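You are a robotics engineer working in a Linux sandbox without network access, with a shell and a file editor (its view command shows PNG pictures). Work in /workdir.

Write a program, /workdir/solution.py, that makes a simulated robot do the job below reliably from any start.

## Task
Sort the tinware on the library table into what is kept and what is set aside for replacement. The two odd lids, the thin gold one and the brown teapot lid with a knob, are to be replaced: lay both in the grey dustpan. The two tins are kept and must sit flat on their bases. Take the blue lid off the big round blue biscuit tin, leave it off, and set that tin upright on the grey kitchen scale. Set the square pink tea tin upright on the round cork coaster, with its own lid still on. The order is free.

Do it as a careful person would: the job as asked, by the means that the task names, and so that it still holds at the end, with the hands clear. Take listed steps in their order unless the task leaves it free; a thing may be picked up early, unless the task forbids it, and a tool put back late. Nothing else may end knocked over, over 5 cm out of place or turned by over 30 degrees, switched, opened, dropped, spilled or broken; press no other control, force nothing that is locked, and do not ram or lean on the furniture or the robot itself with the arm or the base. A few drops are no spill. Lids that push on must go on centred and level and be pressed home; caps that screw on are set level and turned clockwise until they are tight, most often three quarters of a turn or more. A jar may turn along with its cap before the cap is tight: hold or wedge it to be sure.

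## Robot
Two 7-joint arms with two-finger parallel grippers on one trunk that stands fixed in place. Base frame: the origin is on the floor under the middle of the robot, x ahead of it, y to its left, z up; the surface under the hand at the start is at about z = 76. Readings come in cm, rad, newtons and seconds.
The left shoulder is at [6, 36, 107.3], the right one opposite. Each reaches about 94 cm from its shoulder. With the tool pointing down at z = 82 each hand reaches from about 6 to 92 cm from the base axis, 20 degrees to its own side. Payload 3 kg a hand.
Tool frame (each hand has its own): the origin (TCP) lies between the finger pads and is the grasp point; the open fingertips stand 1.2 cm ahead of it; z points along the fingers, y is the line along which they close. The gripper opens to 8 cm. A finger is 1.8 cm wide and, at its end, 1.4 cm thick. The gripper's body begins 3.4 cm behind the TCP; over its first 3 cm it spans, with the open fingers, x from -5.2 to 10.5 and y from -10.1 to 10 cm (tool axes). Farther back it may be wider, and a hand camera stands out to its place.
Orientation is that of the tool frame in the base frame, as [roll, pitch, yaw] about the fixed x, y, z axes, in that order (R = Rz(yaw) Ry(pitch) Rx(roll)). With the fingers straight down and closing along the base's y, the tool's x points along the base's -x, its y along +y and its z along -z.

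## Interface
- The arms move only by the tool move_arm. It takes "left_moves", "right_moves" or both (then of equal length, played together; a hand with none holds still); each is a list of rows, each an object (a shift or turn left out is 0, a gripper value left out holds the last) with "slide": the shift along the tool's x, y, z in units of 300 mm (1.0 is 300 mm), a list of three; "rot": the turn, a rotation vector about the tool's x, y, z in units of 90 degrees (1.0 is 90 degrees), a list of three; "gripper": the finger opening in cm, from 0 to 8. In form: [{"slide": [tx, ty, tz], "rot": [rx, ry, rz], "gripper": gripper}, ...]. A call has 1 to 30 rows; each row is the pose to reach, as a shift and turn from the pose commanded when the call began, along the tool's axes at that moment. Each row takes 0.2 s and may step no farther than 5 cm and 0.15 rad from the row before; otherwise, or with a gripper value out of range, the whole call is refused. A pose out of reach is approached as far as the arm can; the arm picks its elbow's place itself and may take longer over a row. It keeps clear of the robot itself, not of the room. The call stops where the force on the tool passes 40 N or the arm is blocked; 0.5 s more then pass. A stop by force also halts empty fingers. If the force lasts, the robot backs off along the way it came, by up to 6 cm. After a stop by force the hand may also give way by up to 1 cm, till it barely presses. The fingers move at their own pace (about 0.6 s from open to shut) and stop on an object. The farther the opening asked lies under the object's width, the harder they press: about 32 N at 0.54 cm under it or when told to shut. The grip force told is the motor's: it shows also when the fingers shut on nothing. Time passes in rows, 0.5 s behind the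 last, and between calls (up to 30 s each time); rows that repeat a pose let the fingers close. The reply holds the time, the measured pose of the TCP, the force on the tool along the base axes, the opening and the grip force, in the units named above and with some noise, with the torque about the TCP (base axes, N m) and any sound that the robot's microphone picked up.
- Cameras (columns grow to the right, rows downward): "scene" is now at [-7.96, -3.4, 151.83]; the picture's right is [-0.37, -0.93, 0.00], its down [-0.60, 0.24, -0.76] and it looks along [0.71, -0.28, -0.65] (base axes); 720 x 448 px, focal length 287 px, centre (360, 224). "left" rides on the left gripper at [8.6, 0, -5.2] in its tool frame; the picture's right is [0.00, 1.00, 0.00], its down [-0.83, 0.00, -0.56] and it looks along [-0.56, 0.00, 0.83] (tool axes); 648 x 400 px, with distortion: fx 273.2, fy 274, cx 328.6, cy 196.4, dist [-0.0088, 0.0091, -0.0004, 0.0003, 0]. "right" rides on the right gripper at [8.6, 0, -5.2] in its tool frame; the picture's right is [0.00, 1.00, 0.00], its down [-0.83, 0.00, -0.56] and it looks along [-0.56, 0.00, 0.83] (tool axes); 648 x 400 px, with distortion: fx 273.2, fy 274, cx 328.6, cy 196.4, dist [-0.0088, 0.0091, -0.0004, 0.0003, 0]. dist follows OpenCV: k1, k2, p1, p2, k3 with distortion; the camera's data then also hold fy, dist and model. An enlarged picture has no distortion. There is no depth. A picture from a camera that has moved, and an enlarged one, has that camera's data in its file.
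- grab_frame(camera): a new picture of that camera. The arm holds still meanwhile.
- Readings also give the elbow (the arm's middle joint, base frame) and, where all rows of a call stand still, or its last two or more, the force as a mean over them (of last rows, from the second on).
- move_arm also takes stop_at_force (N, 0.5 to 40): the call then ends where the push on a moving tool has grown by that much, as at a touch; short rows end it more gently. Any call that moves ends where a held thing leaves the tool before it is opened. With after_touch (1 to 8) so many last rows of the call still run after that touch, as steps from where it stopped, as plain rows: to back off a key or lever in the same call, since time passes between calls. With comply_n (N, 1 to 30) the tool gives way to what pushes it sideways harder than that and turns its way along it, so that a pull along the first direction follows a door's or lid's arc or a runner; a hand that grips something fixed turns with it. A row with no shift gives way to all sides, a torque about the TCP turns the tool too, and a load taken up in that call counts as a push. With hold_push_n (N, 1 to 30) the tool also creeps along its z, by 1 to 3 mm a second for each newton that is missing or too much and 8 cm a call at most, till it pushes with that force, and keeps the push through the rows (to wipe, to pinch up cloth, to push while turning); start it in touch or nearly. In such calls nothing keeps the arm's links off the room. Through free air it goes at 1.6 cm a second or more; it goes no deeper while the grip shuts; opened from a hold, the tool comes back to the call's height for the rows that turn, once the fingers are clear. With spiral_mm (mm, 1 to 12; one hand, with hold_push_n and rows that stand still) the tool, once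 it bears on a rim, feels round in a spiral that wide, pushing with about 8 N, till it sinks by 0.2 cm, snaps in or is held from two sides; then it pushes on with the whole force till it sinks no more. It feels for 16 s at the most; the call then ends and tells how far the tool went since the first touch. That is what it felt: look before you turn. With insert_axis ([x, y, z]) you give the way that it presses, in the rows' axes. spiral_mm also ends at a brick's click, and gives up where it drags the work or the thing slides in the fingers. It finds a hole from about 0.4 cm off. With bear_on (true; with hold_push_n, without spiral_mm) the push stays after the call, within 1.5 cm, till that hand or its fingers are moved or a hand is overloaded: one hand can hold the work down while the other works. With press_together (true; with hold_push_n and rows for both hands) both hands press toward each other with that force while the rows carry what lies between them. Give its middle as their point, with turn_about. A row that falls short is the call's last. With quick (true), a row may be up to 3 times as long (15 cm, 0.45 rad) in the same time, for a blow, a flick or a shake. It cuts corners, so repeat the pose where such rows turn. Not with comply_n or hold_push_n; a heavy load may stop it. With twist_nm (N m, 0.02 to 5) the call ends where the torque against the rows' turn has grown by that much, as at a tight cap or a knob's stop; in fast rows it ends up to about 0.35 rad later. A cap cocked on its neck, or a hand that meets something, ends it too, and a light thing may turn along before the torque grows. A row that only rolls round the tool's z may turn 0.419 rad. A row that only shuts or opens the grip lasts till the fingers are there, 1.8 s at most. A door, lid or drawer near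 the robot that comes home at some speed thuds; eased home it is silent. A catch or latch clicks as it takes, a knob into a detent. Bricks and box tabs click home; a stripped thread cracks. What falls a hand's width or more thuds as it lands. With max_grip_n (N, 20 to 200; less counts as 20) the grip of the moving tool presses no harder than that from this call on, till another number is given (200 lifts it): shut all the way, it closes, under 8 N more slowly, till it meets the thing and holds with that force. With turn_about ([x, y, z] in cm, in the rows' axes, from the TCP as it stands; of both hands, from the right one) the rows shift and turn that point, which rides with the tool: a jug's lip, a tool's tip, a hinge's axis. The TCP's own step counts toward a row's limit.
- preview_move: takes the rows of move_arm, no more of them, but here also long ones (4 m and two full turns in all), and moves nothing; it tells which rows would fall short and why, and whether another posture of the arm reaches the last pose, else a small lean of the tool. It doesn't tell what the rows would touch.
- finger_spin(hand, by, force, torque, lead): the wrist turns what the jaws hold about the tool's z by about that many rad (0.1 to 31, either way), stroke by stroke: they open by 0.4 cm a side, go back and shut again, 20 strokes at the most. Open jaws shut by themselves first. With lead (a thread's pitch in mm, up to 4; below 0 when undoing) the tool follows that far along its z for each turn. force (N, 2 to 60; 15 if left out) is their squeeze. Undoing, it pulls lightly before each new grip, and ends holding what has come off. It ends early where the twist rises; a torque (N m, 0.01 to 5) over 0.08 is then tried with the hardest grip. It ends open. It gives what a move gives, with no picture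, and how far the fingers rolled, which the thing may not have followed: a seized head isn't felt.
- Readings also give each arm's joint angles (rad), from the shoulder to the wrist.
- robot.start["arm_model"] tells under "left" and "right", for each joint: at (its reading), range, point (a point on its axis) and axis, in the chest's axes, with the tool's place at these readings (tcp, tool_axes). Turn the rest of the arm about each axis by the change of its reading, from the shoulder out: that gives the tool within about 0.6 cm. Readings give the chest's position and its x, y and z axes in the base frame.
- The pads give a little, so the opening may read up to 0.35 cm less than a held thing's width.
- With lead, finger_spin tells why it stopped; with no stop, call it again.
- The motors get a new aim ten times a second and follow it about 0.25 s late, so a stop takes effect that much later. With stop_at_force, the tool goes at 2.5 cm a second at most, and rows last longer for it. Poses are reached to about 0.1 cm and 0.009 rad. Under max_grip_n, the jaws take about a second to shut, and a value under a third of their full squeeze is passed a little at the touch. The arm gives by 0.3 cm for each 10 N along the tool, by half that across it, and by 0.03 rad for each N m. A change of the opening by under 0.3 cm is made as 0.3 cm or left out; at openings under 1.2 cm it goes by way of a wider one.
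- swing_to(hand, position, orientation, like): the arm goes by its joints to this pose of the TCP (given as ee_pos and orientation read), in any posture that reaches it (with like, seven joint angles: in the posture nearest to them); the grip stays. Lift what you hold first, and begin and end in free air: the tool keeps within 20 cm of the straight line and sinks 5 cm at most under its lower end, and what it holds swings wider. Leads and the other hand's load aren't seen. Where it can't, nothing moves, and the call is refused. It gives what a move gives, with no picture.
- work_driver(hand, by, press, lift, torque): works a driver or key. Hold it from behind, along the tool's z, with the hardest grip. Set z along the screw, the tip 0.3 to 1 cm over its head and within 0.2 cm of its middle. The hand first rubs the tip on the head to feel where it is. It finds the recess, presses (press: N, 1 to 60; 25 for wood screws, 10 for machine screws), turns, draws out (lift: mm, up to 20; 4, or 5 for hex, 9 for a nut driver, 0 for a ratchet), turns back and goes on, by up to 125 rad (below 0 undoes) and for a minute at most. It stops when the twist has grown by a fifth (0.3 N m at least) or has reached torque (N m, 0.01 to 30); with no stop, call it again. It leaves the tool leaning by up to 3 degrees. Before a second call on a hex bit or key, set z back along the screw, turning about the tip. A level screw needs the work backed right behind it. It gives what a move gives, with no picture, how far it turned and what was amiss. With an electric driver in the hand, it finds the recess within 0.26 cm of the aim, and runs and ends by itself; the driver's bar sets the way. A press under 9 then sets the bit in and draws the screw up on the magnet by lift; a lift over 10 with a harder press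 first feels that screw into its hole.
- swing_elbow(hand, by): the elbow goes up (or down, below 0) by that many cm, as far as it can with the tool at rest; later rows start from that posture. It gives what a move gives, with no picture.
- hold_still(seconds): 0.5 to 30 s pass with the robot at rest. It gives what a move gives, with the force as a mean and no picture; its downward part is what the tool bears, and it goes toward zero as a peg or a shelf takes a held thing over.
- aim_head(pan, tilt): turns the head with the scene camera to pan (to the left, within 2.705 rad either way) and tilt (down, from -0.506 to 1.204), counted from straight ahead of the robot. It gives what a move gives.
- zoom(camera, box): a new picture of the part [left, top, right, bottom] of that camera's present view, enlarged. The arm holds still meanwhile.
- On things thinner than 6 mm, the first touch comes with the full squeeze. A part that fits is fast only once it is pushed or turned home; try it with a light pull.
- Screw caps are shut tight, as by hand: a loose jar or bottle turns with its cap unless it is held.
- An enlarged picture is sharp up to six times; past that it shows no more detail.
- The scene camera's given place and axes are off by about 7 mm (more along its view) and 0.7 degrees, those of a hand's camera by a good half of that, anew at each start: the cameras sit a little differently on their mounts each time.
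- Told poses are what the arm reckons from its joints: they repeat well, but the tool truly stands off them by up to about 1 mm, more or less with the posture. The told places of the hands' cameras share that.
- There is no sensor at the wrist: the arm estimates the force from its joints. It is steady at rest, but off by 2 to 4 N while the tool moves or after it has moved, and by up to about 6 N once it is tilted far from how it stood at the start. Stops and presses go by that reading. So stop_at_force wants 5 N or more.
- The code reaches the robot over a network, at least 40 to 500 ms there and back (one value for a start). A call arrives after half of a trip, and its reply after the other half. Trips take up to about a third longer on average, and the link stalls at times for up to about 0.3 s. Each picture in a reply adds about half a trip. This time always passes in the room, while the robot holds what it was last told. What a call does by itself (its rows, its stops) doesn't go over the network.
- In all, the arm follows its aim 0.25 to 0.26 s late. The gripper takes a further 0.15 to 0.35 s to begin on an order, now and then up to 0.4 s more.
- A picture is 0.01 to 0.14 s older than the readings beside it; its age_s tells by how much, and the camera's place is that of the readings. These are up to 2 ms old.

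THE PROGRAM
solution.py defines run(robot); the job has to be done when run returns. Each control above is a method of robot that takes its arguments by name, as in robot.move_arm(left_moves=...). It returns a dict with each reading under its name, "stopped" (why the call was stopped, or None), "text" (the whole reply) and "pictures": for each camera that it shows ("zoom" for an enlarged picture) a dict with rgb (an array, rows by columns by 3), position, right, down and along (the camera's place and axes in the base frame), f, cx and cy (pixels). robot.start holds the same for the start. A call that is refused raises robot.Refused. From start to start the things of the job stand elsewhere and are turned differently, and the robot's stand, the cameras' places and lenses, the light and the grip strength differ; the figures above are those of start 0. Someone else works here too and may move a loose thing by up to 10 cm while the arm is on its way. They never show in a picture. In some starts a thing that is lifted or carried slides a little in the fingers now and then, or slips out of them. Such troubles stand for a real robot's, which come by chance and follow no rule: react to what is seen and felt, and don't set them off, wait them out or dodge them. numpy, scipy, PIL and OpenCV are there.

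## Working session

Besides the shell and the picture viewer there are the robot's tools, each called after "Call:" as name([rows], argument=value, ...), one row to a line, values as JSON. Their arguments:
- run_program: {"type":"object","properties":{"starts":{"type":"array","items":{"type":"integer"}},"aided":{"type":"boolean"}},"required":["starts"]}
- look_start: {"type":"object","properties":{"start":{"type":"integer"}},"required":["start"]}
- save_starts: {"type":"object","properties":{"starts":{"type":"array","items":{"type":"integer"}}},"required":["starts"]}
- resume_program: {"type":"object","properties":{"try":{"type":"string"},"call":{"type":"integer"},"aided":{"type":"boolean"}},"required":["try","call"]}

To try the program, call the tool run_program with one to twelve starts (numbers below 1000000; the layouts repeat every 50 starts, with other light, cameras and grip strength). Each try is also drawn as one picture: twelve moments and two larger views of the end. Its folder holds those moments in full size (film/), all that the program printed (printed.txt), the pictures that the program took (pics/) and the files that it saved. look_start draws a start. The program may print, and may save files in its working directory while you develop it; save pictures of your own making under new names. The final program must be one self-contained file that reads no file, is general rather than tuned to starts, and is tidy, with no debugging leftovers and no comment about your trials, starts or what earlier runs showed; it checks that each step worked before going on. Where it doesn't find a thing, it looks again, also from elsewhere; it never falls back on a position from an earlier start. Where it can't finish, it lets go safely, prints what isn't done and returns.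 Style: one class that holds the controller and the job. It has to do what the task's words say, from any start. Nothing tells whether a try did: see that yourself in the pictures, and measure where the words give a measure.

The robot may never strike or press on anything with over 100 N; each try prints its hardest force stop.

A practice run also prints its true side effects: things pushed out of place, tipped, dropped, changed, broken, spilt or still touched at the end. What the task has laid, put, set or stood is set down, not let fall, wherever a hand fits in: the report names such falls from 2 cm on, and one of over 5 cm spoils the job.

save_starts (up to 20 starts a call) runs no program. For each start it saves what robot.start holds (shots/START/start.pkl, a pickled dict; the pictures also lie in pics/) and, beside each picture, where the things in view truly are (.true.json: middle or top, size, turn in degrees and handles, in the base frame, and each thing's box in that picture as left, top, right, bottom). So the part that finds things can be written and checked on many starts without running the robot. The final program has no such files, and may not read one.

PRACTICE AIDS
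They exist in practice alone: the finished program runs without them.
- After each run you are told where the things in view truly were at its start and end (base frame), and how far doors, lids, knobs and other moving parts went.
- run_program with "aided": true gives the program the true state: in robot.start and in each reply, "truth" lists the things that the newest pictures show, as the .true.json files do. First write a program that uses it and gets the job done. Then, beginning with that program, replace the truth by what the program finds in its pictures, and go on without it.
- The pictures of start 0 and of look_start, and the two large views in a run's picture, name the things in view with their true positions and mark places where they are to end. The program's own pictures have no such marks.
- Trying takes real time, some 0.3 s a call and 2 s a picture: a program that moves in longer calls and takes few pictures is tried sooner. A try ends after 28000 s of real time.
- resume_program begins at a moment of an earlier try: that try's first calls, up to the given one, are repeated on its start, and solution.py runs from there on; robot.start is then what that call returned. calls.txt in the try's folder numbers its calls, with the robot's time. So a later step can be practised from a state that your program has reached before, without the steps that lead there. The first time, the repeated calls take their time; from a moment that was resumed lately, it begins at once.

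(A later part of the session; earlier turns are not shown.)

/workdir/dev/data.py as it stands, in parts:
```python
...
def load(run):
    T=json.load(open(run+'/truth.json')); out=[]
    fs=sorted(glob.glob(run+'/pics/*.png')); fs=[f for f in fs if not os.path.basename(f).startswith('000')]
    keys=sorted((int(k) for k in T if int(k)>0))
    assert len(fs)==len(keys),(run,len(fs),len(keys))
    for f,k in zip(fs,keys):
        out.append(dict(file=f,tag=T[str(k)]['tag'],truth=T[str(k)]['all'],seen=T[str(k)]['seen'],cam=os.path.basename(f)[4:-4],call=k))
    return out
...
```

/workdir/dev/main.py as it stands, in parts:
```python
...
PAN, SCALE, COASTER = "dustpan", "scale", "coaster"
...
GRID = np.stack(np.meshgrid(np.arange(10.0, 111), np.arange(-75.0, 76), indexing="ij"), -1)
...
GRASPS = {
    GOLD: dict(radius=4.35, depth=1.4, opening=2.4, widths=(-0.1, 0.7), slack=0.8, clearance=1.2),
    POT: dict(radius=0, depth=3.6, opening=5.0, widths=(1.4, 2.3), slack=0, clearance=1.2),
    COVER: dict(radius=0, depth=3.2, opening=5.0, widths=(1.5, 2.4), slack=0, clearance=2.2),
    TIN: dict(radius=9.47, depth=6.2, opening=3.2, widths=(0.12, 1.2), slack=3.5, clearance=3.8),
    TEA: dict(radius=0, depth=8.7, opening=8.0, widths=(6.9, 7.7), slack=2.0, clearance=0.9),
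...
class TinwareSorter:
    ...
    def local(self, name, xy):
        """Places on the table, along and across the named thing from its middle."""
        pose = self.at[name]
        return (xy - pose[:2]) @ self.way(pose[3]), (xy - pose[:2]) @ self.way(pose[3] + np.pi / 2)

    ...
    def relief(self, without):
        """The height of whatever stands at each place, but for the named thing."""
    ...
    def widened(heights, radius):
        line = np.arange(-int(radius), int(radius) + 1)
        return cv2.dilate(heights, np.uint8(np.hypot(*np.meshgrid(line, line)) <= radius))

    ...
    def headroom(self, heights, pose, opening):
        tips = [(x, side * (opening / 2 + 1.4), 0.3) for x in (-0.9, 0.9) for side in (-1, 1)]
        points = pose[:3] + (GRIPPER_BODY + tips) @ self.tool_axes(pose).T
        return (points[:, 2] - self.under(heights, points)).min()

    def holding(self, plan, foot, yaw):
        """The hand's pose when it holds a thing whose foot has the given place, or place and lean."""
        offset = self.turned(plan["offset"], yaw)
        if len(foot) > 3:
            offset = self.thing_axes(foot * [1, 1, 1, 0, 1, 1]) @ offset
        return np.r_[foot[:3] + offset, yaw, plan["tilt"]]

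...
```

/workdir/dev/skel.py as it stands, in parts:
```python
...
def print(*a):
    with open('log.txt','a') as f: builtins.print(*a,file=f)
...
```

```bash
cd /workdir && grep -n "plan biscuit\|preview" runs/027_start152/log.txt | cut -c1-260 | head -8; echo; grep -n "plan gold\|preview" runs/027_start153/log.txt | cut -c1-260 | sed -n '2,4p;9,12p'; grep -n -A6 "plan blue" runs/027_start153/log.txt | head -9 | cut -c1-230; echo; grep -n "plan teapot" runs/027_start154/log.txt | cut -c1-260 | tail -7; awk '/^== /{p=($2~/157|164/)} p' /tmp/s.txt | grep -v "in_hand True\|FIND" | cut -c1-200
```

```text
58:plan biscuit tin {'hand': 'left', 'tilt': 0.0, 'offset': [0.0, 9.47, 6.2], 'goal': [88.56, 0.54, 77.8], 'start': 0.52, 'end': 1.05, 'entry': 0.0, 'exit': 0.0, 'cost': 61.11, 'cramped': 0.0}
70:plan biscuit tin {'hand': 'left', 'tilt': 0.0, 'offset': [0.0, -9.47, 6.2], 'goal': [88.56, 0.54, 77.8], 'start': -2.09, 'end': -2.09, 'entry': 0.0, 'exit': 0.0, 'cost': 61.32, 'cramped': 0.0}
87:plan biscuit tin {'hand': 'left', 'tilt': 0.0, 'offset': [0.0, 9.47, 6.2], 'goal': [88.56, 0.54, 77.8], 'start': 1.05, 'end': 1.05, 'entry': 0.0, 'exit': 0.0, 'cost': 61.04, 'cramped': 0.0}
120:plan biscuit tin {'hand': 'left', 'tilt': 0.0, 'offset': [0.0, 9.47, 6.2], 'goal': [88.56, 0.54, 77.8], 'start': 0.0, 'end': 1.05, 'entry': 0.0, 'exit': 0.0, 'cost': 61.18, 'cramped': 0.0}
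127:plan biscuit tin {'hand': 'left', 'tilt': 0.0, 'offset': [0.0, -9.47, 6.2], 'goal': [88.56, 0.54, 77.8], 'start': -2.09, 'end': -2.09, 'entry': 0.0, 'exit': 0.0, 'cost': 61.32, 'cramped': 0.0}
146:plan biscuit tin {'hand': 'left', 'tilt': 0.0, 'offset': [0.0, -9.47, 6.2], 'goal': [88.56, 0.54, 77.8], 'start': -1.57, 'end': -2.09, 'entry': 0.0, 'exit': 0.0, 'cost': 63.68, 'cramped': 0.0}
165:plan biscuit tin {'hand': 'left', 'tilt': 0.0, 'offset': [0.0, 9.47, 6.2], 'goal': [88.56, 0.54, 77.8], 'start': -0.52, 'end': 1.05, 'entry': 0.0, 'exit': 0.0, 'cost': 62.04, 'cramped': 0.0}
184:plan biscuit tin {'hand': 'left', 'tilt': 0.0, 'offset': [0.0, 9.47, 6.2], 'goal': [88.56, 0.54, 77.8], 'start': 1.05, 'end': 1.05, 'entry': 0.0, 'exit': 0.0, 'cost': 61.04, 'cramped': 0.0}

13:plan gold lid {'hand': 'right', 'tilt': 0.0, 'offset': [0.0, 4.35, 1.4], 'goal': [44.33, -40.57, 76.35], 'start': -0.52, 'end': 1.31, 'entry': 0.0, 'exit': 0.0, 'cost': 101.27, 'cramped': 4.6}
25:plan gold lid {'hand': 'right', 'tilt': 0.0, 'offset': [0.0, 4.35, 1.4], 'goal': [42.85, -37.57, 76.35], 'start': -0.52, 'end': 1.57, 'entry': 0.0, 'exit': 0.0, 'cost': 100.99, 'cramped': 4.6}
33:plan gold lid {'hand': 'left', 'tilt': 0.0, 'offset': [0.0, 4.35, 1.4], 'goal': [32.88, -37.33, 76.35], 'start': 0.0, 'end': 0.52, 'entry': 0.0, 'exit': 0.0, 'cost': 114.75, 'cramped': 5.3}
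57:plan gold lid {'hand': 'left', 'tilt': 0.0, 'offset': [0.0, 4.35, 1.4], 'goal': [32.86, -37.34, 76.35], 'start': 0.26, 'end': 0.52, 'entry': 0.0, 'exit': 0.0, 'cost': 114.71, 'cramped': 5.3}
66:  preview left hand would fall short: row 2, 3, 4, 5, 6, 7, 8 (row 2: joint 7 at its end (1 is at the shoulder); short by 12.1 cm and 1.396 rad; anoth
67:  preview left hand would fall short: row 2, 3, 4, 5, 6, 7, 8 (row 2: joint 7 at its end (1 is at the shoulder); short by 12.1 cm and 1.396 rad; anoth
68:  preview left hand would fall short: row 2, 3, 4, 5, 6, 7, 8 (row 2: joint 7 at its end (1 is at the shoulder); short by 12.1 cm and 1.396 rad; anoth
34:plan blue lid {'hand': 'left', 'tilt': 0.0, 'offset': [0.0, 0.0, 3.2], 'goal': [46.0, 39.0, 76.0], 'start': 0.0, 'end': 0.0, 'entry': 0.0, 'exit': 0.0, 'cost': 0.3, 'cramped': 0.0}
35-  touch -0.15
36-  approach True ([0.09, 0.05, 0.0],) shows 0.93 0.90 0.80 call 116
37-  in_hand True w 1.99 f 44.8 [0.0, 0.0, 3.2]   call 118
38-  route 22 top 10.7
39-  INJECT drop at [60.07, 28.02, 89.9, 0.0, -0.0] call 121
40-  in_hand False w 0.0 f 34.9 [0.0, 0.0, 3.2]   call 121
--
46:plan blue lid {'hand': 'left', 'tilt': 0.0, 'offset': [0.0, 0.0, 3.2], 'goal': [64.65, 35.87, 81.32], 'start': 1.05, 'end': 1.05, 'entry': 0.0, 'exit': 0.0, 'cost': 3.83, 'cramped': 0.0}

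130:plan teapot lid {'hand': 'left', 'tilt': -0.4, 'offset': [0.0, 0.0, 3.8], 'goal': [61.83, -23.53, 78.51], 'start': 0.0, 'end': 0.0, 'entry': 0.0, 'exit': 0.0, 'cost': 2929.75, 'cramped': 51.58}
141:plan teapot lid {'hand': 'right', 'tilt': -0.4, 'offset': [0.0, 0.0, 3.8], 'goal': [61.85, -23.47, 78.51], 'start': 0.0, 'end': 0.26, 'entry': 0.0, 'exit': 0.0, 'cost': 2970.71, 'cramped': 53.78}
146:plan teapot lid {'hand': 'right', 'tilt': 0.0, 'offset': [0.0, 0.0, 3.6], 'goal': [47.08, -27.28, 76.35], 'start': 0.0, 'end': 0.79, 'entry': 0.0, 'exit': 0.0, 'cost': 20.41, 'cramped': 0.0}
151:plan teapot lid {'hand': 'right', 'tilt': 0.0, 'offset': [0.0, 0.0, 3.6], 'goal': [47.08, -27.28, 76.35], 'start': 0.0, 'end': -0.79, 'entry': 0.0, 'exit': 0.0, 'cost': 20.66, 'cramped': 0.0}
156:plan teapot lid {'hand': 'right', 'tilt': 0.0, 'offset': [0.0, 0.0, 3.6], 'goal': [47.08, -27.28, 76.35], 'start': 0.0, 'end': 0.26, 'entry': 0.0, 'exit': 0.0, 'cost': 19.68, 'cramped': 0.0}
161:plan teapot lid {'hand': 'right', 'tilt': 0.0, 'offset': [0.0, 0.0, 3.6], 'goal': [47.1, -27.28, 76.35], 'start': 0.0, 'end': -0.26, 'entry': 0.0, 'exit': 0.0, 'cost': 19.93, 'cramped': 0.0}
166:plan teapot lid {'hand': 'right', 'tilt': 0.0, 'offset': [0.0, 0.0, 3.6], 'goal': [47.08, -27.28, 76.35], 'start': 0.0, 'end': 1.31, 'entry': 0.0, 'exit': 0.0, 'cost': 22.13, 'cramped': 0.0}
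== 027_start157
   INJECT drop at [49.49, -38.06, 84.1, -0.0, -0.0] call 39
   in_hand False w 0.0 f 28.0 [0.1, -4.35, 1.7] ([1.13, 1.58, 6.05], 'tilt', 34.0)  call 39
   flat w 0.04 37.9
   lay_flat done call 62
   INJECT drop at [50.62, -32.15, 86.2, -0.91, 0.4] call 88
   in_hand False w 0.0 f 29.3 [0.0, 0.0, 3.8]   call 88
   flat w 1.88 38.1
   lay_flat done call 110
   INJECT drop at [62.59, 19.94, 89.9, -0.26, 0.0] call 138
   in_hand False w 0.0 f 29.1 [0.0, 0.0, 3.2]   call 138
   flat w 2.02 38.0
   lay_flat done call 163
   STOP left at [74.36, 27.19, 104.13, -0.11, 0.29] to [73.73, 28.13, 102.0, -0.12, 0.4] short call 169 survey
   STOP left at [65.24, 25.76, 100.77, 0.88, 0.06] to [66.09, 24.78, 102.0, 0.88, 0.0] short call 171 survey
   STOP left at [38.85, 61.37, 114.21, 0.3, 0.05] to [38.0, 62.0, 110.0, 0.3, 0.0] short call 173 survey
   STOP left at [68.52, 29.64, 89.92, 0.26, 0.01] to [69.27, 28.06, 93.2, 0.26, 0.0] short call 180 survey
   STOP left at [38.45, 60.4, 113.07, 0.29, -0.01] to [38.0, 62.0, 110.0, 0.3, 0.0] short call 181 survey
   STOP left at [66.91, 33.64, 99.25, -1.12, 0.08] to [67.11, 32.57, 102.0, -1.12, 0.0] short call 186 survey
   STOP left at [71.98, 28.51, 102.55, -0.34, 0.23] to [73.48, 27.53, 102.0, -0.12, 0.4] row 10 the force on the tool passed its limit at 40 N (the readings are from after the stop) call 188 survey
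   STOP left at [65.95, 24.35, 101.67, 0.86, -0.05] to [66.06, 24.23, 102.0, 0.88, 0.0] short call 190 survey
   STOP left at [38.24, 61.84, 111.75, 0.3, 0.02] to [38.0, 62.0, 110.0, 0.3, 0.0] short call 192 survey
   STOP left at [48.81, 15.25, 94.63, 1.05, -0.02] to [48.84, 14.76, 96.2, 1.05, 0.0] short call 199 survey
   STOP left at [38.19, 61.77, 110.98, 0.31, 0.01] to [38.0, 62.0, 110.0, 0.3, 0.0] short call 200 survey
   STOP left at [48.58, 14.96, 95.26, -2.1, 0.01] to [48.83, 14.75, 96.2, -2.09, 0.0] short call 209 survey
   INJECT drop at [63.31, 13.94, 87.79, 0.73, 0.0] call 236
   in_hand False w 0.0 f 29.7 [1.3, 9.38, 5.9] ([0.21, -0.19, 5.91], 'tilt', 6.0)  call 236
   STOP left at [38.16, 61.81, 110.57, 0.3, 0.0] to [38.0, 62.0, 110.0, 0.3, 0.0] short call 239 survey
   STOP left at [69.27, 28.48, 92.56, 0.79, -0.01] to [69.36, 28.23, 93.2, 0.79, 0.0] short call 295 survey
   STOP left at [38.24, 61.87, 110.62, 0.3, 0.01] to [38.0, 62.0, 110.0, 0.3, 0.0] short call 296 survey
   STOP left at [73.05, 27.91, 102.2, -0.19, 0.26] to [73.58, 27.71, 102.0, -0.12, 0.4] row 12 the force on the tool passed its limit at 40 N (the readings are from after the stop) call 303 survey
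   STOP left at [66.02, 24.58, 101.8, 0.87, -0.05] to [66.17, 24.38, 102.0, 0.88, 0.0] short call 305 survey
   STOP left at [38.32, 61.68, 112.29, 0.3, 0.03] to [38.0, 62.0, 110.0, 0.3, 0.0] short call 307 survey
   STOP left at [68.95, 28.83, 91.43, -1.05, 0.04] to [69.14, 28.05, 93.2, -1.05, 0.0] short call 314 survey
   STOP left at [70.64, 30.08, 102.02, -0.65, 0.17] to [73.61, 27.49, 102.0, -0.13, 0.4] row 7 the force on the tool passed its limit at 40 N (the readings are from after the stop) call 321 survey
   approach True ([0.41, 0.21, 1.25], 'tilt', 6.0) shows 0.87 0.85 0.73 call 361
   STOP left at [38.51, 62.25, 109.73, 0.29, -0.0] to [38.0, 62.0, 110.0, 0.3, 0.0] short call 386 survey
   approach True ([0.06, 0.01, 0.0],) shows 0.35 0.45 0.59 call 400
   !! moved dustpan [42.1, -41.1, 76.0, -1.52, 0.0] [42.0, -41.7, 76.0, -1.55, 0.0] call 433 held gold lid
   END gold [3.2, 6.6] z76.4 teapot [0.5, -4.9] z76.3 blue [-13.2, -37.7] z76.0 biscuit [-1.7, 1.4] z77.8 tea [0.2, 0.0] z76.6 tealid [0.0, 0.0, 9.8]
   plans gold:r3 gold:r5 gold:r17 teapot:r4 gold:r313 teapot:r1 gold:r17 teapot:l102 blue:l0 gold:r16 teapot:r14 blue:l3 gold:r15 teapot:r14 blue:l0 gold:r15 teapot:r15 biscuit:l64 gold:r15 teapot:r15
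== 027_start164
   INJECT drop at [46.09, -32.66, 84.1, 0.26, -0.0] call 39
   in_hand False w 0.0 f 22.7 [0.0, -4.35, 1.7] ([-0.08, -0.05, 2.98], 'tilt', 17.0)  call 39
   INJECT drop at [47.08, -30.0, 86.2, 0.75, -0.4] call 66
   INJECT drop at [48.54, 23.71, 89.9, -0.26, -0.0] call 123
   in_hand False w 0.0 f 22.0 [0.0, 0.0, 3.2]   call 123
   flat w 2.02 28.8
   lay_flat done call 148
   !! moved gold lid [45.0, -24.0, 76.0, -1.57, 0.0] [44.2, -24.2, 76.0, -1.47, 0.0] call 205 held biscuit tin
   !! moved coaster [57.0, -9.0, 76.0, 1.33, 0.0] [51.9, -17.7, 76.0, 1.29, 0.0] call 205 held biscuit tin
   INJECT drop at [56.96, 1.21, 89.22, 1.56, 0.0] call 206
   in_hand False w 0.0 f 22.7 [-0.6, 9.45, 6.2] ([0.55, 0.03, 7.54], 'tilt', 7.0)  call 206
   approach True ([0.56, 0.09, 1.49], 'tilt', 7.0) shows 0.90 0.84 0.71 call 221
   approach True ([-0.2, 0.13, 0.0],) shows 0.87 0.76 0.00H call 293
   in_hand False w 0.08 f 29.2 [0.0, 4.35, 1.4] ([-0.07, -0.04, 0.15],) shows 0.18 call 296
   in_hand False w 0.08 f 29.2 [0.0, 4.35, 1.4] ([-0.07, -0.04, 0.15],) shows 0.17 call 297
   STOP left at [42.78, -19.7, 83.59, 0.27, -0.01] to [42.82, -19.65, 78.3, 0.26, -0.0] row 3 the force on the tool changed by as much as was asked call 323 approach gold lid
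   approach False ([-0.16, 0.15, 0.0],) shows 0.89 0.77 call 324
   approach True ([-0.13, 0.1, 0.0],) shows 0.87 0.86 0.05H call 349
   STOP left at [37.08, 47.78, 109.39, 0.29, -0.0] to [38.0, 62.0, 110.0, 0.3, 0.0] short call 360 survey
   END gold [2.5, -6.7] z76.3 teapot [0.6, 5.0] z76.3 blue [-41.6, -28.6] z76.0 biscuit [-1.1, 1.5] z77.8 tea [0.1, 0.0] z76.6 tealid [0.0, 0.0, 9.8]
   plans gold:r1 gold:r98 teapot:r8 gold:r98 teapot:r10 gold:l115 blue:l0 gold:l115 blue:l-0 gold:l115 blue:l0 gold:l115 biscuit:r4 gold:l117 biscuit:l4 gold:l117 tea:l0 gold:l338 gold:l338 gold:l339 
```

```bash
cd /workdir && grep "STOP" runs/027_start152/log.txt | head -2 | cut -c1-700; grep -c swing_elbow runs/027_*/calls.txt; python3 - <<'E'
import pickle,glob,numpy as np
np.set_printoptions(suppress=True,linewidth=200)
for f in sorted(glob.glob('runs/027_start152/view_*.pkl')):
    n=int(f[-7:-4])
    if 105<n<232 or 255<n<262:
        d=pickle.load(open(f,'rb')); r=d['reading']; h=d['hand']
        print(n,h,np.round(d['aim'][h],2),np.round(r[h+'_joint angles'],2),r[h+'_elbow'],r[h+'_contact_force'])
        if n in(224,261): print(r['text'][:900])
d=pickle.load(open('/workdir/shots/0/start.pkl','rb')); print(d['arm_model']['left']['range'])
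E
```

```text
  STOP left {'pace': 1.2} at [75.49, 6.39, 89.17, -2.09, 0.0] to [76.76, 5.83, 89.12, -2.09, 0.0] time: 464.9 left_ee_pos: [75.49, 6.39, 89.17] left_orientation: [3.136, 0.0, 1.051] left_contact_force: [0.2, 0.6, -5.3] left_moment: [0.19, 0.47, 0.04] left_width: 0.47 left_grip_force: 33.9 left_joint angles: [2.852, -1.501, -1.6, 1.157, -1.496, 1. call 223 held biscuit tin
  STOP left {'pace': 1.2} at [75.19, 5.89, 87.65, 1.04, -0.0] to [76.62, 5.3, 87.7, 1.05, 0.0] time: 523.1 left_ee_pos: [75.19, 5.89, 87.65] left_orientation: [-3.135, 0.002, -2.098] left_contact_force: [-0.9, 0.3, -5.4] left_moment: [0.35, 0.41, 0.19] left_width: 0.29 left_grip_force: 33.9 left_joint angles: [2.852, -1.548, -1.576, 1.171, -1. call 260 held biscuit tin
runs/027_start152/calls.txt:0
runs/027_start153/calls.txt:1
runs/027_start154/calls.txt:4
runs/027_start157/calls.txt:7
runs/027_start159/calls.txt:1
runs/027_start160/calls.txt:4
runs/027_start164/calls.txt:1
runs/027_start167/calls.txt:0
106 left [ 57.14   9.91 100.3   -0.26  -0.  ] [ 0.43  0.15  0.05  2.06 -0.    0.93  0.22] [17.5, 30.39, 137.38] [0.1, -0.9, -0.9]
108 left [57.12  9.9  92.3  -0.26 -0.  ] [ 0.42  0.27  0.05  2.13 -0.01  0.74  0.22] [20.69, 28.91, 135.62] [-0.2, 0.5, 0.8]
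113 left [57.02  9.84 86.28 -0.26 -0.  ] [0.47 0.39 0.   2.14 0.   0.62 0.21] [23.4, 27.09, 133.51] [0.2, -0.9, -0.7]
125 left [ 51.58  30.1  101.99  -1.22  -0.  ] [ 0.43 -0.21 -0.3   2.44 -0.08  0.9  -1.03] [8.09, 37.7, 139.8] [-0.3, 0.7, -1.0]
127 left [ 59.15  24.09 101.99  -0.22   0.4 ] [ 0.42  0.29 -0.22  1.78  0.06  1.48 -0.04] [22.09, 30.8, 135.21] [-1.4, 1.7, -0.8]
129 left [ 49.74  21.89 102.     0.78  -0.  ] [ 0.51 -0.2  -0.19  2.44 -0.05  0.9   1.12] [8.11, 36.6, 139.91] [0.6, 0.6, -0.6]
147 left [ 48.69  38.83 102.    -1.03   0.  ] [ 0.7  -0.4  -0.74  2.52 -0.33  0.95 -0.85] [4.5, 44.5, 138.79] [-0.5, 1.5, -0.5]
149 left [ 57.25  34.35 102.    -0.03   0.4 ] [ 0.65  0.23 -0.66  1.92  0.12  1.44 -0.1 ] [19.82, 31.79, 136.6] [-0.6, 0.7, -0.1]
151 left [ 48.42  30.43 102.     0.97   0.  ] [ 0.65 -0.34 -0.51  2.53 -0.2   0.92  1.25] [5.39, 41.4, 139.5] [-0.3, 1.0, -1.2]
157 left [51.63 34.2  93.2   0.26  0.  ] [ 0.92 -0.07 -0.88  2.52 -0.08  0.66  0.36] [13.0, 37.4, 139.19] [-0.1, -0.2, -0.7]
159 left [51.67 34.22 85.2   0.26  0.  ] [ 0.85  0.23 -0.76  2.53  0.35  0.47  0.05] [18.9, 30.0, 136.71] [-0.7, 0.3, 1.3]
164 left [51.64 34.21 79.18  0.26  0.  ] [ 0.7   0.42 -0.56  2.48  0.64  0.37 -0.16] [23.5, 26.9, 133.41] [0.6, -0.8, -0.7]
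179 left [52.34 17.97 96.2   0.52 -0.  ] [ 0.9   0.   -0.53  2.37  0.    0.76  0.9 ] [13.82, 32.91, 138.89] [0.4, -0.6, -0.5]
181 left [52.36 18.19 88.21  0.52 -0.  ] [ 0.92  0.2  -0.53  2.41  0.18  0.57  0.77] [17.31, 28.08, 136.9] [0.3, 0.7, 0.2]
184 left [52.31 18.18 82.2   0.52 -0.  ] [ 0.84  0.36 -0.43  2.4   0.34  0.44  0.65] [20.6, 24.8, 134.29] [-1.2, -1.1, 0.3]
187 left [52.31 18.19 86.    0.52 -0.  ] [ 0.88  0.25 -0.49  2.41  0.24  0.52  0.73] [18.5, 26.92, 136.1] [-0.3, -0.2, -6.2]
189 left [55.41 16.95 86.65  0.58 -0.  ] [ 0.86  0.32 -0.48  2.29  0.26  0.58  0.77] [19.81, 25.68, 135.11] [-1.9, -0.2, -4.9]
191 left [58.52 15.67 87.25  0.64 -0.  ] [ 0.84  0.38 -0.47  2.17  0.28  0.64  0.82] [21.21, 24.5, 133.91] [-2.2, -0.1, -5.1]
193 left [61.65 14.37 88.65  0.7  -0.  ] [ 0.87  0.45 -0.52  2.04  0.33  0.73  0.85] [22.1, 23.2, 132.6] [-0.4, -1.0, -5.7]
195 left [64.79 13.03 88.65  0.76 -0.  ] [ 0.84  0.54 -0.5   1.9   0.35  0.79  0.9 ] [24.01, 21.99, 130.71] [-1.7, 0.7, -5.9]
208 left [63.76  9.91 96.21 -2.09 -0.  ] [ 2.66 -0.66 -2.08  1.82 -0.65  1.06 -1.26] [29.29, 40.12, 129.9] [-1.4, -0.4, -0.6]
210 left [62.92  9.66 88.21 -2.09 -0.  ] [ 2.69 -0.79 -2.14  1.87 -0.82  0.96 -1.16] [32.09, 41.02, 126.3] [-0.7, 0.6, -0.7]
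213 left [63.34  9.82 82.07 -2.09 -0.  ] [ 2.7  -0.95 -2.17  1.83 -0.98  0.94 -1.09] [34.59, 41.8, 121.89] [0.0, -0.2, -1.0]
216 left [63.34  9.82 85.86 -2.09 -0.  ] [ 2.67 -0.9  -2.1   1.84 -0.94  0.99 -1.11] [33.6, 42.21, 123.69] [-0.9, -0.1, -7.6]
218 left [66.69  8.83 89.12 -2.09  0.  ] [ 2.71 -0.92 -2.08  1.7  -0.91  1.09 -1.17] [34.1, 41.0, 123.1] [-1.1, -0.6, -6.8]
220 left [70.04  7.83 89.12 -2.09  0.  ] [ 2.8  -1.   -2.11  1.53 -0.91  1.15 -1.22] [35.52, 38.9, 120.9] [-1.3, -0.2, -5.5]
222 left [73.41  6.83 89.13 -2.09  0.  ] [ 2.86 -1.15 -2.02  1.32 -1.03  1.28 -1.24] [37.2, 37.39, 116.79] [-1.2, -0.6, -6.0]
224 left [75.49  6.39 89.17 -2.09  0.  ] [ 2.85 -1.5  -1.6   1.16 -1.5   1.57 -1.22] [38.61, 37.11, 109.2] [0.2, 0.6, -5.3]
time: 464.9
left_ee_pos: [75.49, 6.39, 89.17]
left_orientation: [3.136, 0.0, 1.051]
left_contact_force: [0.2, 0.6, -5.3]
left_moment: [0.19, 0.47, 0.04]
left_width: 0.47
left_grip_force: 33.9
left_joint angles: [2.852, -1.501, -1.6, 1.157, -1.496, 1.566, -1.223]
left_elbow: [38.61, 37.11, 109.2]
left hand out of reach, approached as far as the arm can: row 3 (row 3: joint 1 at its end (1 is at the shoulder); short by 0.5 cm and 0.0 rad)
right_ee_pos: [38.04, -61.93, 110.03]
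right_orientation: [-3.138, -0.004, 2.84]
right_contact_force: [-1.6, 0.5, -0.3]
right_moment: [-0.09, -0.11, -0.05]
right_width: 4.97
right_grip_force: 0.0
right_joint angles: [-2.55, 0.951, 2.142, 2.379, -0.763, 1.457, 0.269]
right_elbow: [-9.29, -54.7, 129.29]
left joints allow a turn about the tool's z of: [2.269, -3.142]
chest position: [0.0, 0.02, 107.3]
chest axes: [[1.0, 0.0, -0.0001], [0.0, 1.0, -0.0001], [0.
226 left [72.57  7.1  89.02 -2.09 -0.  ] [ 2.74 -1.47 -1.63  1.35 -1.46  1.53 -1.15] [38.22, 40.6, 110.01] [-0.9, 0.8, -4.8]
228 left [69.65  7.82 89.17 -2.09 -0.  ] [ 2.65 -1.46 -1.62  1.51 -1.45  1.52 -1.08] [37.59, 43.49, 110.49] [0.0, 0.1, -6.6]
230 left [66.73  8.54 89.02 -2.09 -0.  ] [ 2.57 -1.44 -1.62  1.65 -1.45  1.51 -1.02] [36.89, 46.01, 110.91] [0.6, 0.8, -6.8]
257 left [70.27  7.71 87.7   1.05 -0.  ] [ 2.8  -1.05 -2.09  1.51 -0.96  1.15  1.94] [36.1, 39.19, 119.51] [-0.3, 0.5, -6.0]
259 left [73.44  6.5  87.7   1.05 -0.  ] [ 2.86 -1.2  -2.    1.3  -1.08  1.28  1.92] [37.62, 37.4, 115.52] [-0.9, -0.3, -6.8]
261 left [75.19  5.89 87.65  1.04 -0.  ] [ 2.85 -1.55 -1.58  1.17 -1.55  1.57  1.92] [38.61, 37.09, 108.0] [-0.9, 0.3, -5.4]
time: 523.1
left_ee_pos: [75.19, 5.89, 87.65]
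left_orientation: [-3.135, 0.002, -2.098]
left_contact_force: [-0.9, 0.3, -5.4]
left_moment: [0.35, 0.41, 0.19]
left_width: 0.29
left_grip_force: 33.9
left_joint angles: [2.852, -1.548, -1.576, 1.171, -1.553, 1.569, 1.925]
left_elbow: [38.61, 37.09, 108.0]
left hand out of reach, approached as far as the arm can: row 3 (row 3: joint 1 at its end (1 is at the shoulder); short by 0.7 cm and 0.0 rad)
right_ee_pos: [38.03, -61.94, 110.03]
right_orientation: [-3.138, -0.004, 2.84]
right_contact_force: [-0.2, -0.7, -0.5]
right_moment: [0.06, -0.06, -0.12]
right_width: 4.97
right_grip_force: 0.1
right_joint angles: [-2.548, 0.951, 2.142, 2.379, -0.763, 1.459, 0.271]
right_elbow: [-9.29, -54.7, 129.29]
left joints allow a turn about the tool's z of: [5.411, 0.0]
chest position: [-0.01, 0.02, 107.3]
chest axes: [[1.0, 0.0, 0.0], [0.0, 1.0, 0.0], [0.0,
[[-2.86234, 2.86234], [-1.72788, 1.72788], [-2.86234, 2.86234], [0.10472, 3.03687], [-2.86234, 2.86234], [-0.57596, 3.12414], [-3.64774, 2.07694]]
```

```bash
cd /workdir && ls runs/027_start152/pics | head -14 | tr '\n' ' '; python3 - <<'E'
import glob,json,cv2,numpy as np,pickle
np.set_printoptions(suppress=True,linewidth=200,precision=2)
A=[];B=[];ims=[]
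for run in sorted(glob.glob('runs/02[357]_*')):
    fs=sorted(glob.glob(run+'/pics/*_scene.png'))
    p=sorted(glob.glob(run+'/plan_*.pkl'))
    if not fs or not p: continue
    d=pickle.load(open(p[0],'rb')); tin=d['truth']['biscuit tin'][:2]
    f=[f for f in fs][-1]; c=json.load(open(f[:-3]+'json')); im=cv2.imread(f).astype(int)
    g=((im[...,1]>im[...,2]*1.5)&(im[...,1]>im[...,0]*1.15)&(im[...,1]>40)).astype(np.uint8); g[:,380:]=0
    g=cv2.morphologyEx(g,cv2.MORPH_OPEN,np.ones((7,7),np.uint8))
    n,l,st,ce=cv2.connectedComponentsWithStats(g)
    if n<2: continue
    k=1+np.argmin(st[1:,1]); x,y,w,h,a=st[k]
    ims.append(im.astype(np.uint8))
    ys,xs=np.nonzero(l==k); yb=ys[xs<=x+1].mean(); 
    u=np.array([x+w/2,y+h]); pos=np.array(c.get('position',c.get('pos')))
    ray=np.array(c['along'])+(u[0]-c['cx'])/c['f']*np.array(c['right'])+(u[1]-c['cy'])/c['f']*np.array(c['down']); ray/=np.linalg.norm(ray)
    o=pos-np.r_[tin,0]; P=np.eye(3)-np.outer(ray,ray); A.append(P); B.append(P@o)
    if len(A)<8: print(run,tin,st[k],d['reading']['left_joint angles'],d['reading']['right_joint angles'])
A=np.array(A);B=np.array(B); x=np.linalg.lstsq(A.reshape(-1,3),B.ravel(),rcond=None)[0]; print(x,np.abs(A@x-B).max(1))
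cv2.imwrite('/tmp/v.png',cv2.resize(ims[0][:260,100:480],None,fx=2,fy=2))
E
```

```text
000_left.json 000_left.png 000_right.json 000_right.png 000_scene.json 000_scene.png 007_left.json 007_left.png 009_left.json 009_left.png 012_left.json 012_left.png 016_right.json 016_right.png runs/025_start107 [57. 10.] [236  69  33  42 760] [-0.084, -0.515, -0.534, 2.438, -0.276, 1.168, -0.147] [-0.447, -0.447, -0.216, 2.442, -0.098, 1.136, -0.302]
runs/025_start110 [52. 15.] [211  72  34  45 858] [-0.122, -0.504, -0.501, 2.438, -0.255, 1.162, -0.164] [-0.445, -0.447, -0.215, 2.442, -0.101, 1.136, -0.297]
runs/025_start111 [52. 15.] [ 171   37   50   57 1470] [-0.162, -0.49, -0.466, 2.436, -0.236, 1.159, -0.187] [-0.445, -0.449, -0.216, 2.443, -0.098, 1.14, -0.298]
runs/025_start117 [57. 10.] [ 210   38   44   51 1149] [0.017, -0.543, -0.62, 2.429, -0.328, 1.19, -0.103] [-0.442, -0.447, -0.22, 2.442, -0.099, 1.141, -0.298]
runs/025_start52 [57. 10.] [ 198   40   46   52 1246] [-0.098, -0.506, -0.52, 2.435, -0.265, 1.168, -0.154] [-0.435, -0.45, -0.223, 2.442, -0.108, 1.138, -0.291]
runs/025_start55 [52. 20.] [ 179   58   44   51 1154] [-0.171, -0.49, -0.459, 2.436, -0.227, 1.159, -0.188] [-0.295, -0.466, -0.351, 2.44, -0.166, 1.147, -0.241]
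runs/025_start58 [57. 20.] [195  59  32  45 731] [-0.117, -0.503, -0.504, 2.435, -0.255, 1.166, -0.169] [-0.445, -0.45, -0.213, 2.443, -0.103, 1.138, -0.295]
[ 15.41  22.19 113.48] [0.39 0.44 0.26 0.86 1.24 1.41 0.64 0.61 0.87 1.13 0.53 1.11 0.5  0.97 1.27 0.83 1.26 0.29 0.77 1.02]
```

View /tmp/v.png

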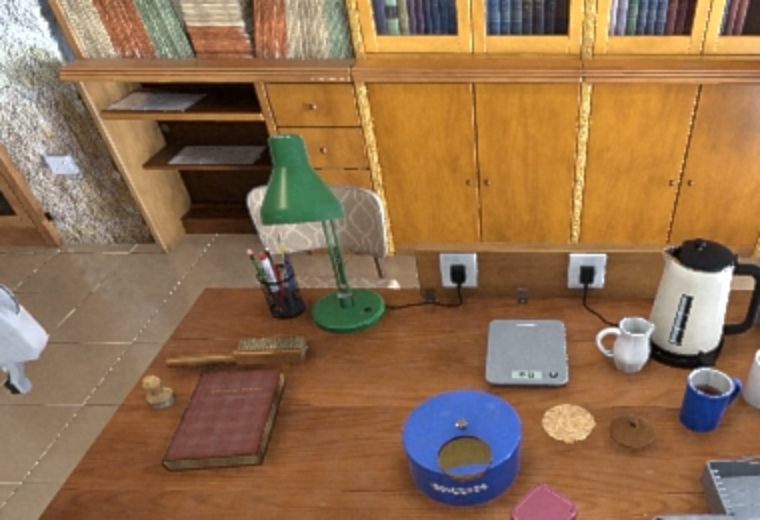

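```bash
cd /workdir && cat > dev/t_cramp.py <<'E'
import sys; sys.path.insert(0,'/workdir/dev')
from off import *
np.set_printoptions(suppress=True,linewidth=200,precision=1)
for run,k in (('027_start153',1),('027_start164',1)):
    f=sorted(glob.glob('runs/%s/plan_*.pkl'%run))[k]; s,d=load(f); name=d['name']; print(f,name,s.at[name],s.local(PAN,s.at[name][:2]))
    H=s.relief(name); near=s.widened(H,1)
    for yaw in np.arange(-12,12)*np.pi/12:
        plan=dict(GRASPS[name],tilt=0,offset=np.array([0,4.35,1.4])); a=s.holding(plan,s.at[name],yaw)
        plan['offset']=np.array([0,-4.35,1.4]); b=s.holding(plan,s.at[name],yaw)
        if abs(yaw)<1.9: print('%.2f'%yaw,'%.1f %.1f'%(s.headroom(near,a,2.4),s.headroom(near,b,2.4)),'| %.1f %.1f'%(s.headroom(H,a,2.4),s.headroom(H,b,2.4)))
    i,j=(s.at[name][:2]-GRID[0,0]).astype(int); print(np.round(H[i-16:i+17:2,j-16:j+17:2]-76).astype(int)[::-1,::-1])
E
python3 dev/t_cramp.py
```

```text
runs/027_start153/plan_051.pkl gold lid [ 47.2 -23.4  76.    0.    0.    0. ] (np.float64(-13.68647068784517), np.float64(8.94137850135494))
-1.83 -21.2 -5.7 | -21.2 -5.7
-1.57 -21.2 -5.7 | -21.2 -5.7
-1.31 -20.6 -5.7 | -0.4 -2.0
-1.05 -2.0 -4.1 | -2.0 -2.0
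-0.79 -2.0 -4.1 | -0.4 -4.1
-0.52 -2.0 -4.1 | -2.0 -4.1
-0.26 -2.0 -4.1 | -2.0 -4.1
0.00 -2.0 -4.1 | -2.0 -4.1
0.26 -2.0 -4.1 | -2.0 -4.1
0.52 -2.0 -4.1 | -2.0 -4.1
0.79 -2.9 -11.2 | -2.0 -10.6
1.05 -5.7 -21.2 | -2.0 -21.2
1.31 -5.7 -21.2 | -5.7 -21.2
1.57 -5.7 -21.2 | -5.7 -21.2
1.83 -5.7 -2.0 | -2.0 -1.4
[[ 0  0  0  0  0  0  0  0  0 26 26 13 12  0  0  0  0]
 [ 0  0  0  0  0  0  0  0  0  0 15 14 13  0  0  0  0]
 [ 0  0  4  4  4  0  0  0  0  0  0  0  0  0  0  0  0]
 [ 0  4  4  4  4  4  0  0  0  0  0  0  0  0  0  0  0]
 [ 0  0  4  4  4  4  0  0  0  0  0  0  0  0  0  0  0]
 [ 0  0  4  4  4  0  0  0  0  0  0  0  0  0  0  0  0]
 [ 0  0  0  0  0  0  0  0  0  0  0  0  0  0  0  0  0]
 [ 0  0  0  0  0  0  0  0  0  0  0  5  0  0  0  0  0]
 [ 0  0  0  0  0  0  0  0  0  0  0  5  0  0  0  0  0]
 [ 0  0  0  0  0  0  0  0  0  0  0  5  0  0  0  0  0]
 [ 0  0  0  0  0  0  0  0  0  0  0  5  0  0  0  0  0]
 [ 0  0  0  0  0  4  3  2  2  3  5  0  0  0  0  0  0]
 [ 0  0  0  0  7  7  7  7  7  7  7  0  0  0  0  0  0]
 [12  0  0  0  7  7  7  7  7  7  7  0  0  0  0  0  0]
 [12  0  0  0  0  0  0  0  0  0  5  0  0  0  0  0  0]
 [12  0  0  0  0  0  0  0  0  0  5  0  0  0  0  0  0]
 [12  0  0  0  0  0  0  0  0  0  5  0  0  0  0  0  0]]
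runs/027_start164/plan_051.pkl gold lid [ 45.  -23.9  76.    0.    0.    0. ] (np.float64(-13.00886413869352), np.float64(7.975937993741784))
-1.83 -2.0 -5.7 | -2.0 -5.7
-1.57 -2.0 -5.7 | -0.4 -5.7
-1.31 -2.0 -5.7 | -2.0 -5.7
-1.05 -2.0 -5.7 | -2.0 -5.7
-0.79 -2.0 -5.7 | -2.0 -4.1
-0.52 -2.0 -4.1 | -2.0 -2.0
-0.26 -2.0 -4.1 | -2.0 -2.0
0.00 -2.0 -2.0 | -2.0 -2.0
0.26 -2.0 -4.1 | -2.0 -2.0
0.52 -2.0 -4.1 | -2.0 -4.1
0.79 -5.7 -4.1 | -2.0 -4.1
1.05 -5.7 -2.0 | -5.7 -2.0
1.31 -5.7 -2.0 | -5.7 -2.0
1.57 -5.7 -2.0 | -5.7 -0.4
1.83 -5.7 -2.0 | -5.7 -2.0
[[ 1  1  1  0  0  0  0  0  0  0  0  0  0 15 14  0  0]
 [ 1  1  1  0  0  0  0  0  0  0  0  0  0  0  0  0  0]
 [ 1  1  1  0  0  0  0  0  0  0  0  0  0  0  0  0  0]
 [ 1  1  1  0  0  0  0  0  0  0  0  0  0  0  0  0  0]
 [ 0  0  0  0  0  0  0  0  0  0  0  0  0  0  0  0  0]
 [ 0  0  0  0  0  0  0  0  0  0  0  0  0  0  0  0  0]
 [ 0  0  0  0  0  0  0  0  0  0  5  0  0  0  0  0  0]
 [ 0  0  0  0  0  0  0  0  0  0  5  0  0  0  0  0  0]
 [ 0  0  0  0  0  0  0  0  0  0  5  0  0  0  0  0  0]
 [ 0  0  0  0  0  0  0  0  0  0  5  0  0  0  0  0  0]
 [ 0  0  0  0  0  3  2  1  0  1  5  0  0  0  0  0  0]
 [12  0  0  0  7  7  7  7  7  7  7  0  0  0  0  0  0]
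 [12  0  0  0  7  7  7  7  7  7  7  0  0  0  0  0  0]
 [12  0  0  0  0  0  0  0  0  0  5  0  0  0  0  0  0]
 [12  0  0  0  0  0  0  0  0  0  5  0  0  0  0  0  0]
 [ 0  0  0  0  0  0  0  0  0  0  5  0  0  0  0  0  0]
 [ 0  0  0  0  0  0  0  0  0  0  5  0  0  0  0  0  0]]
```

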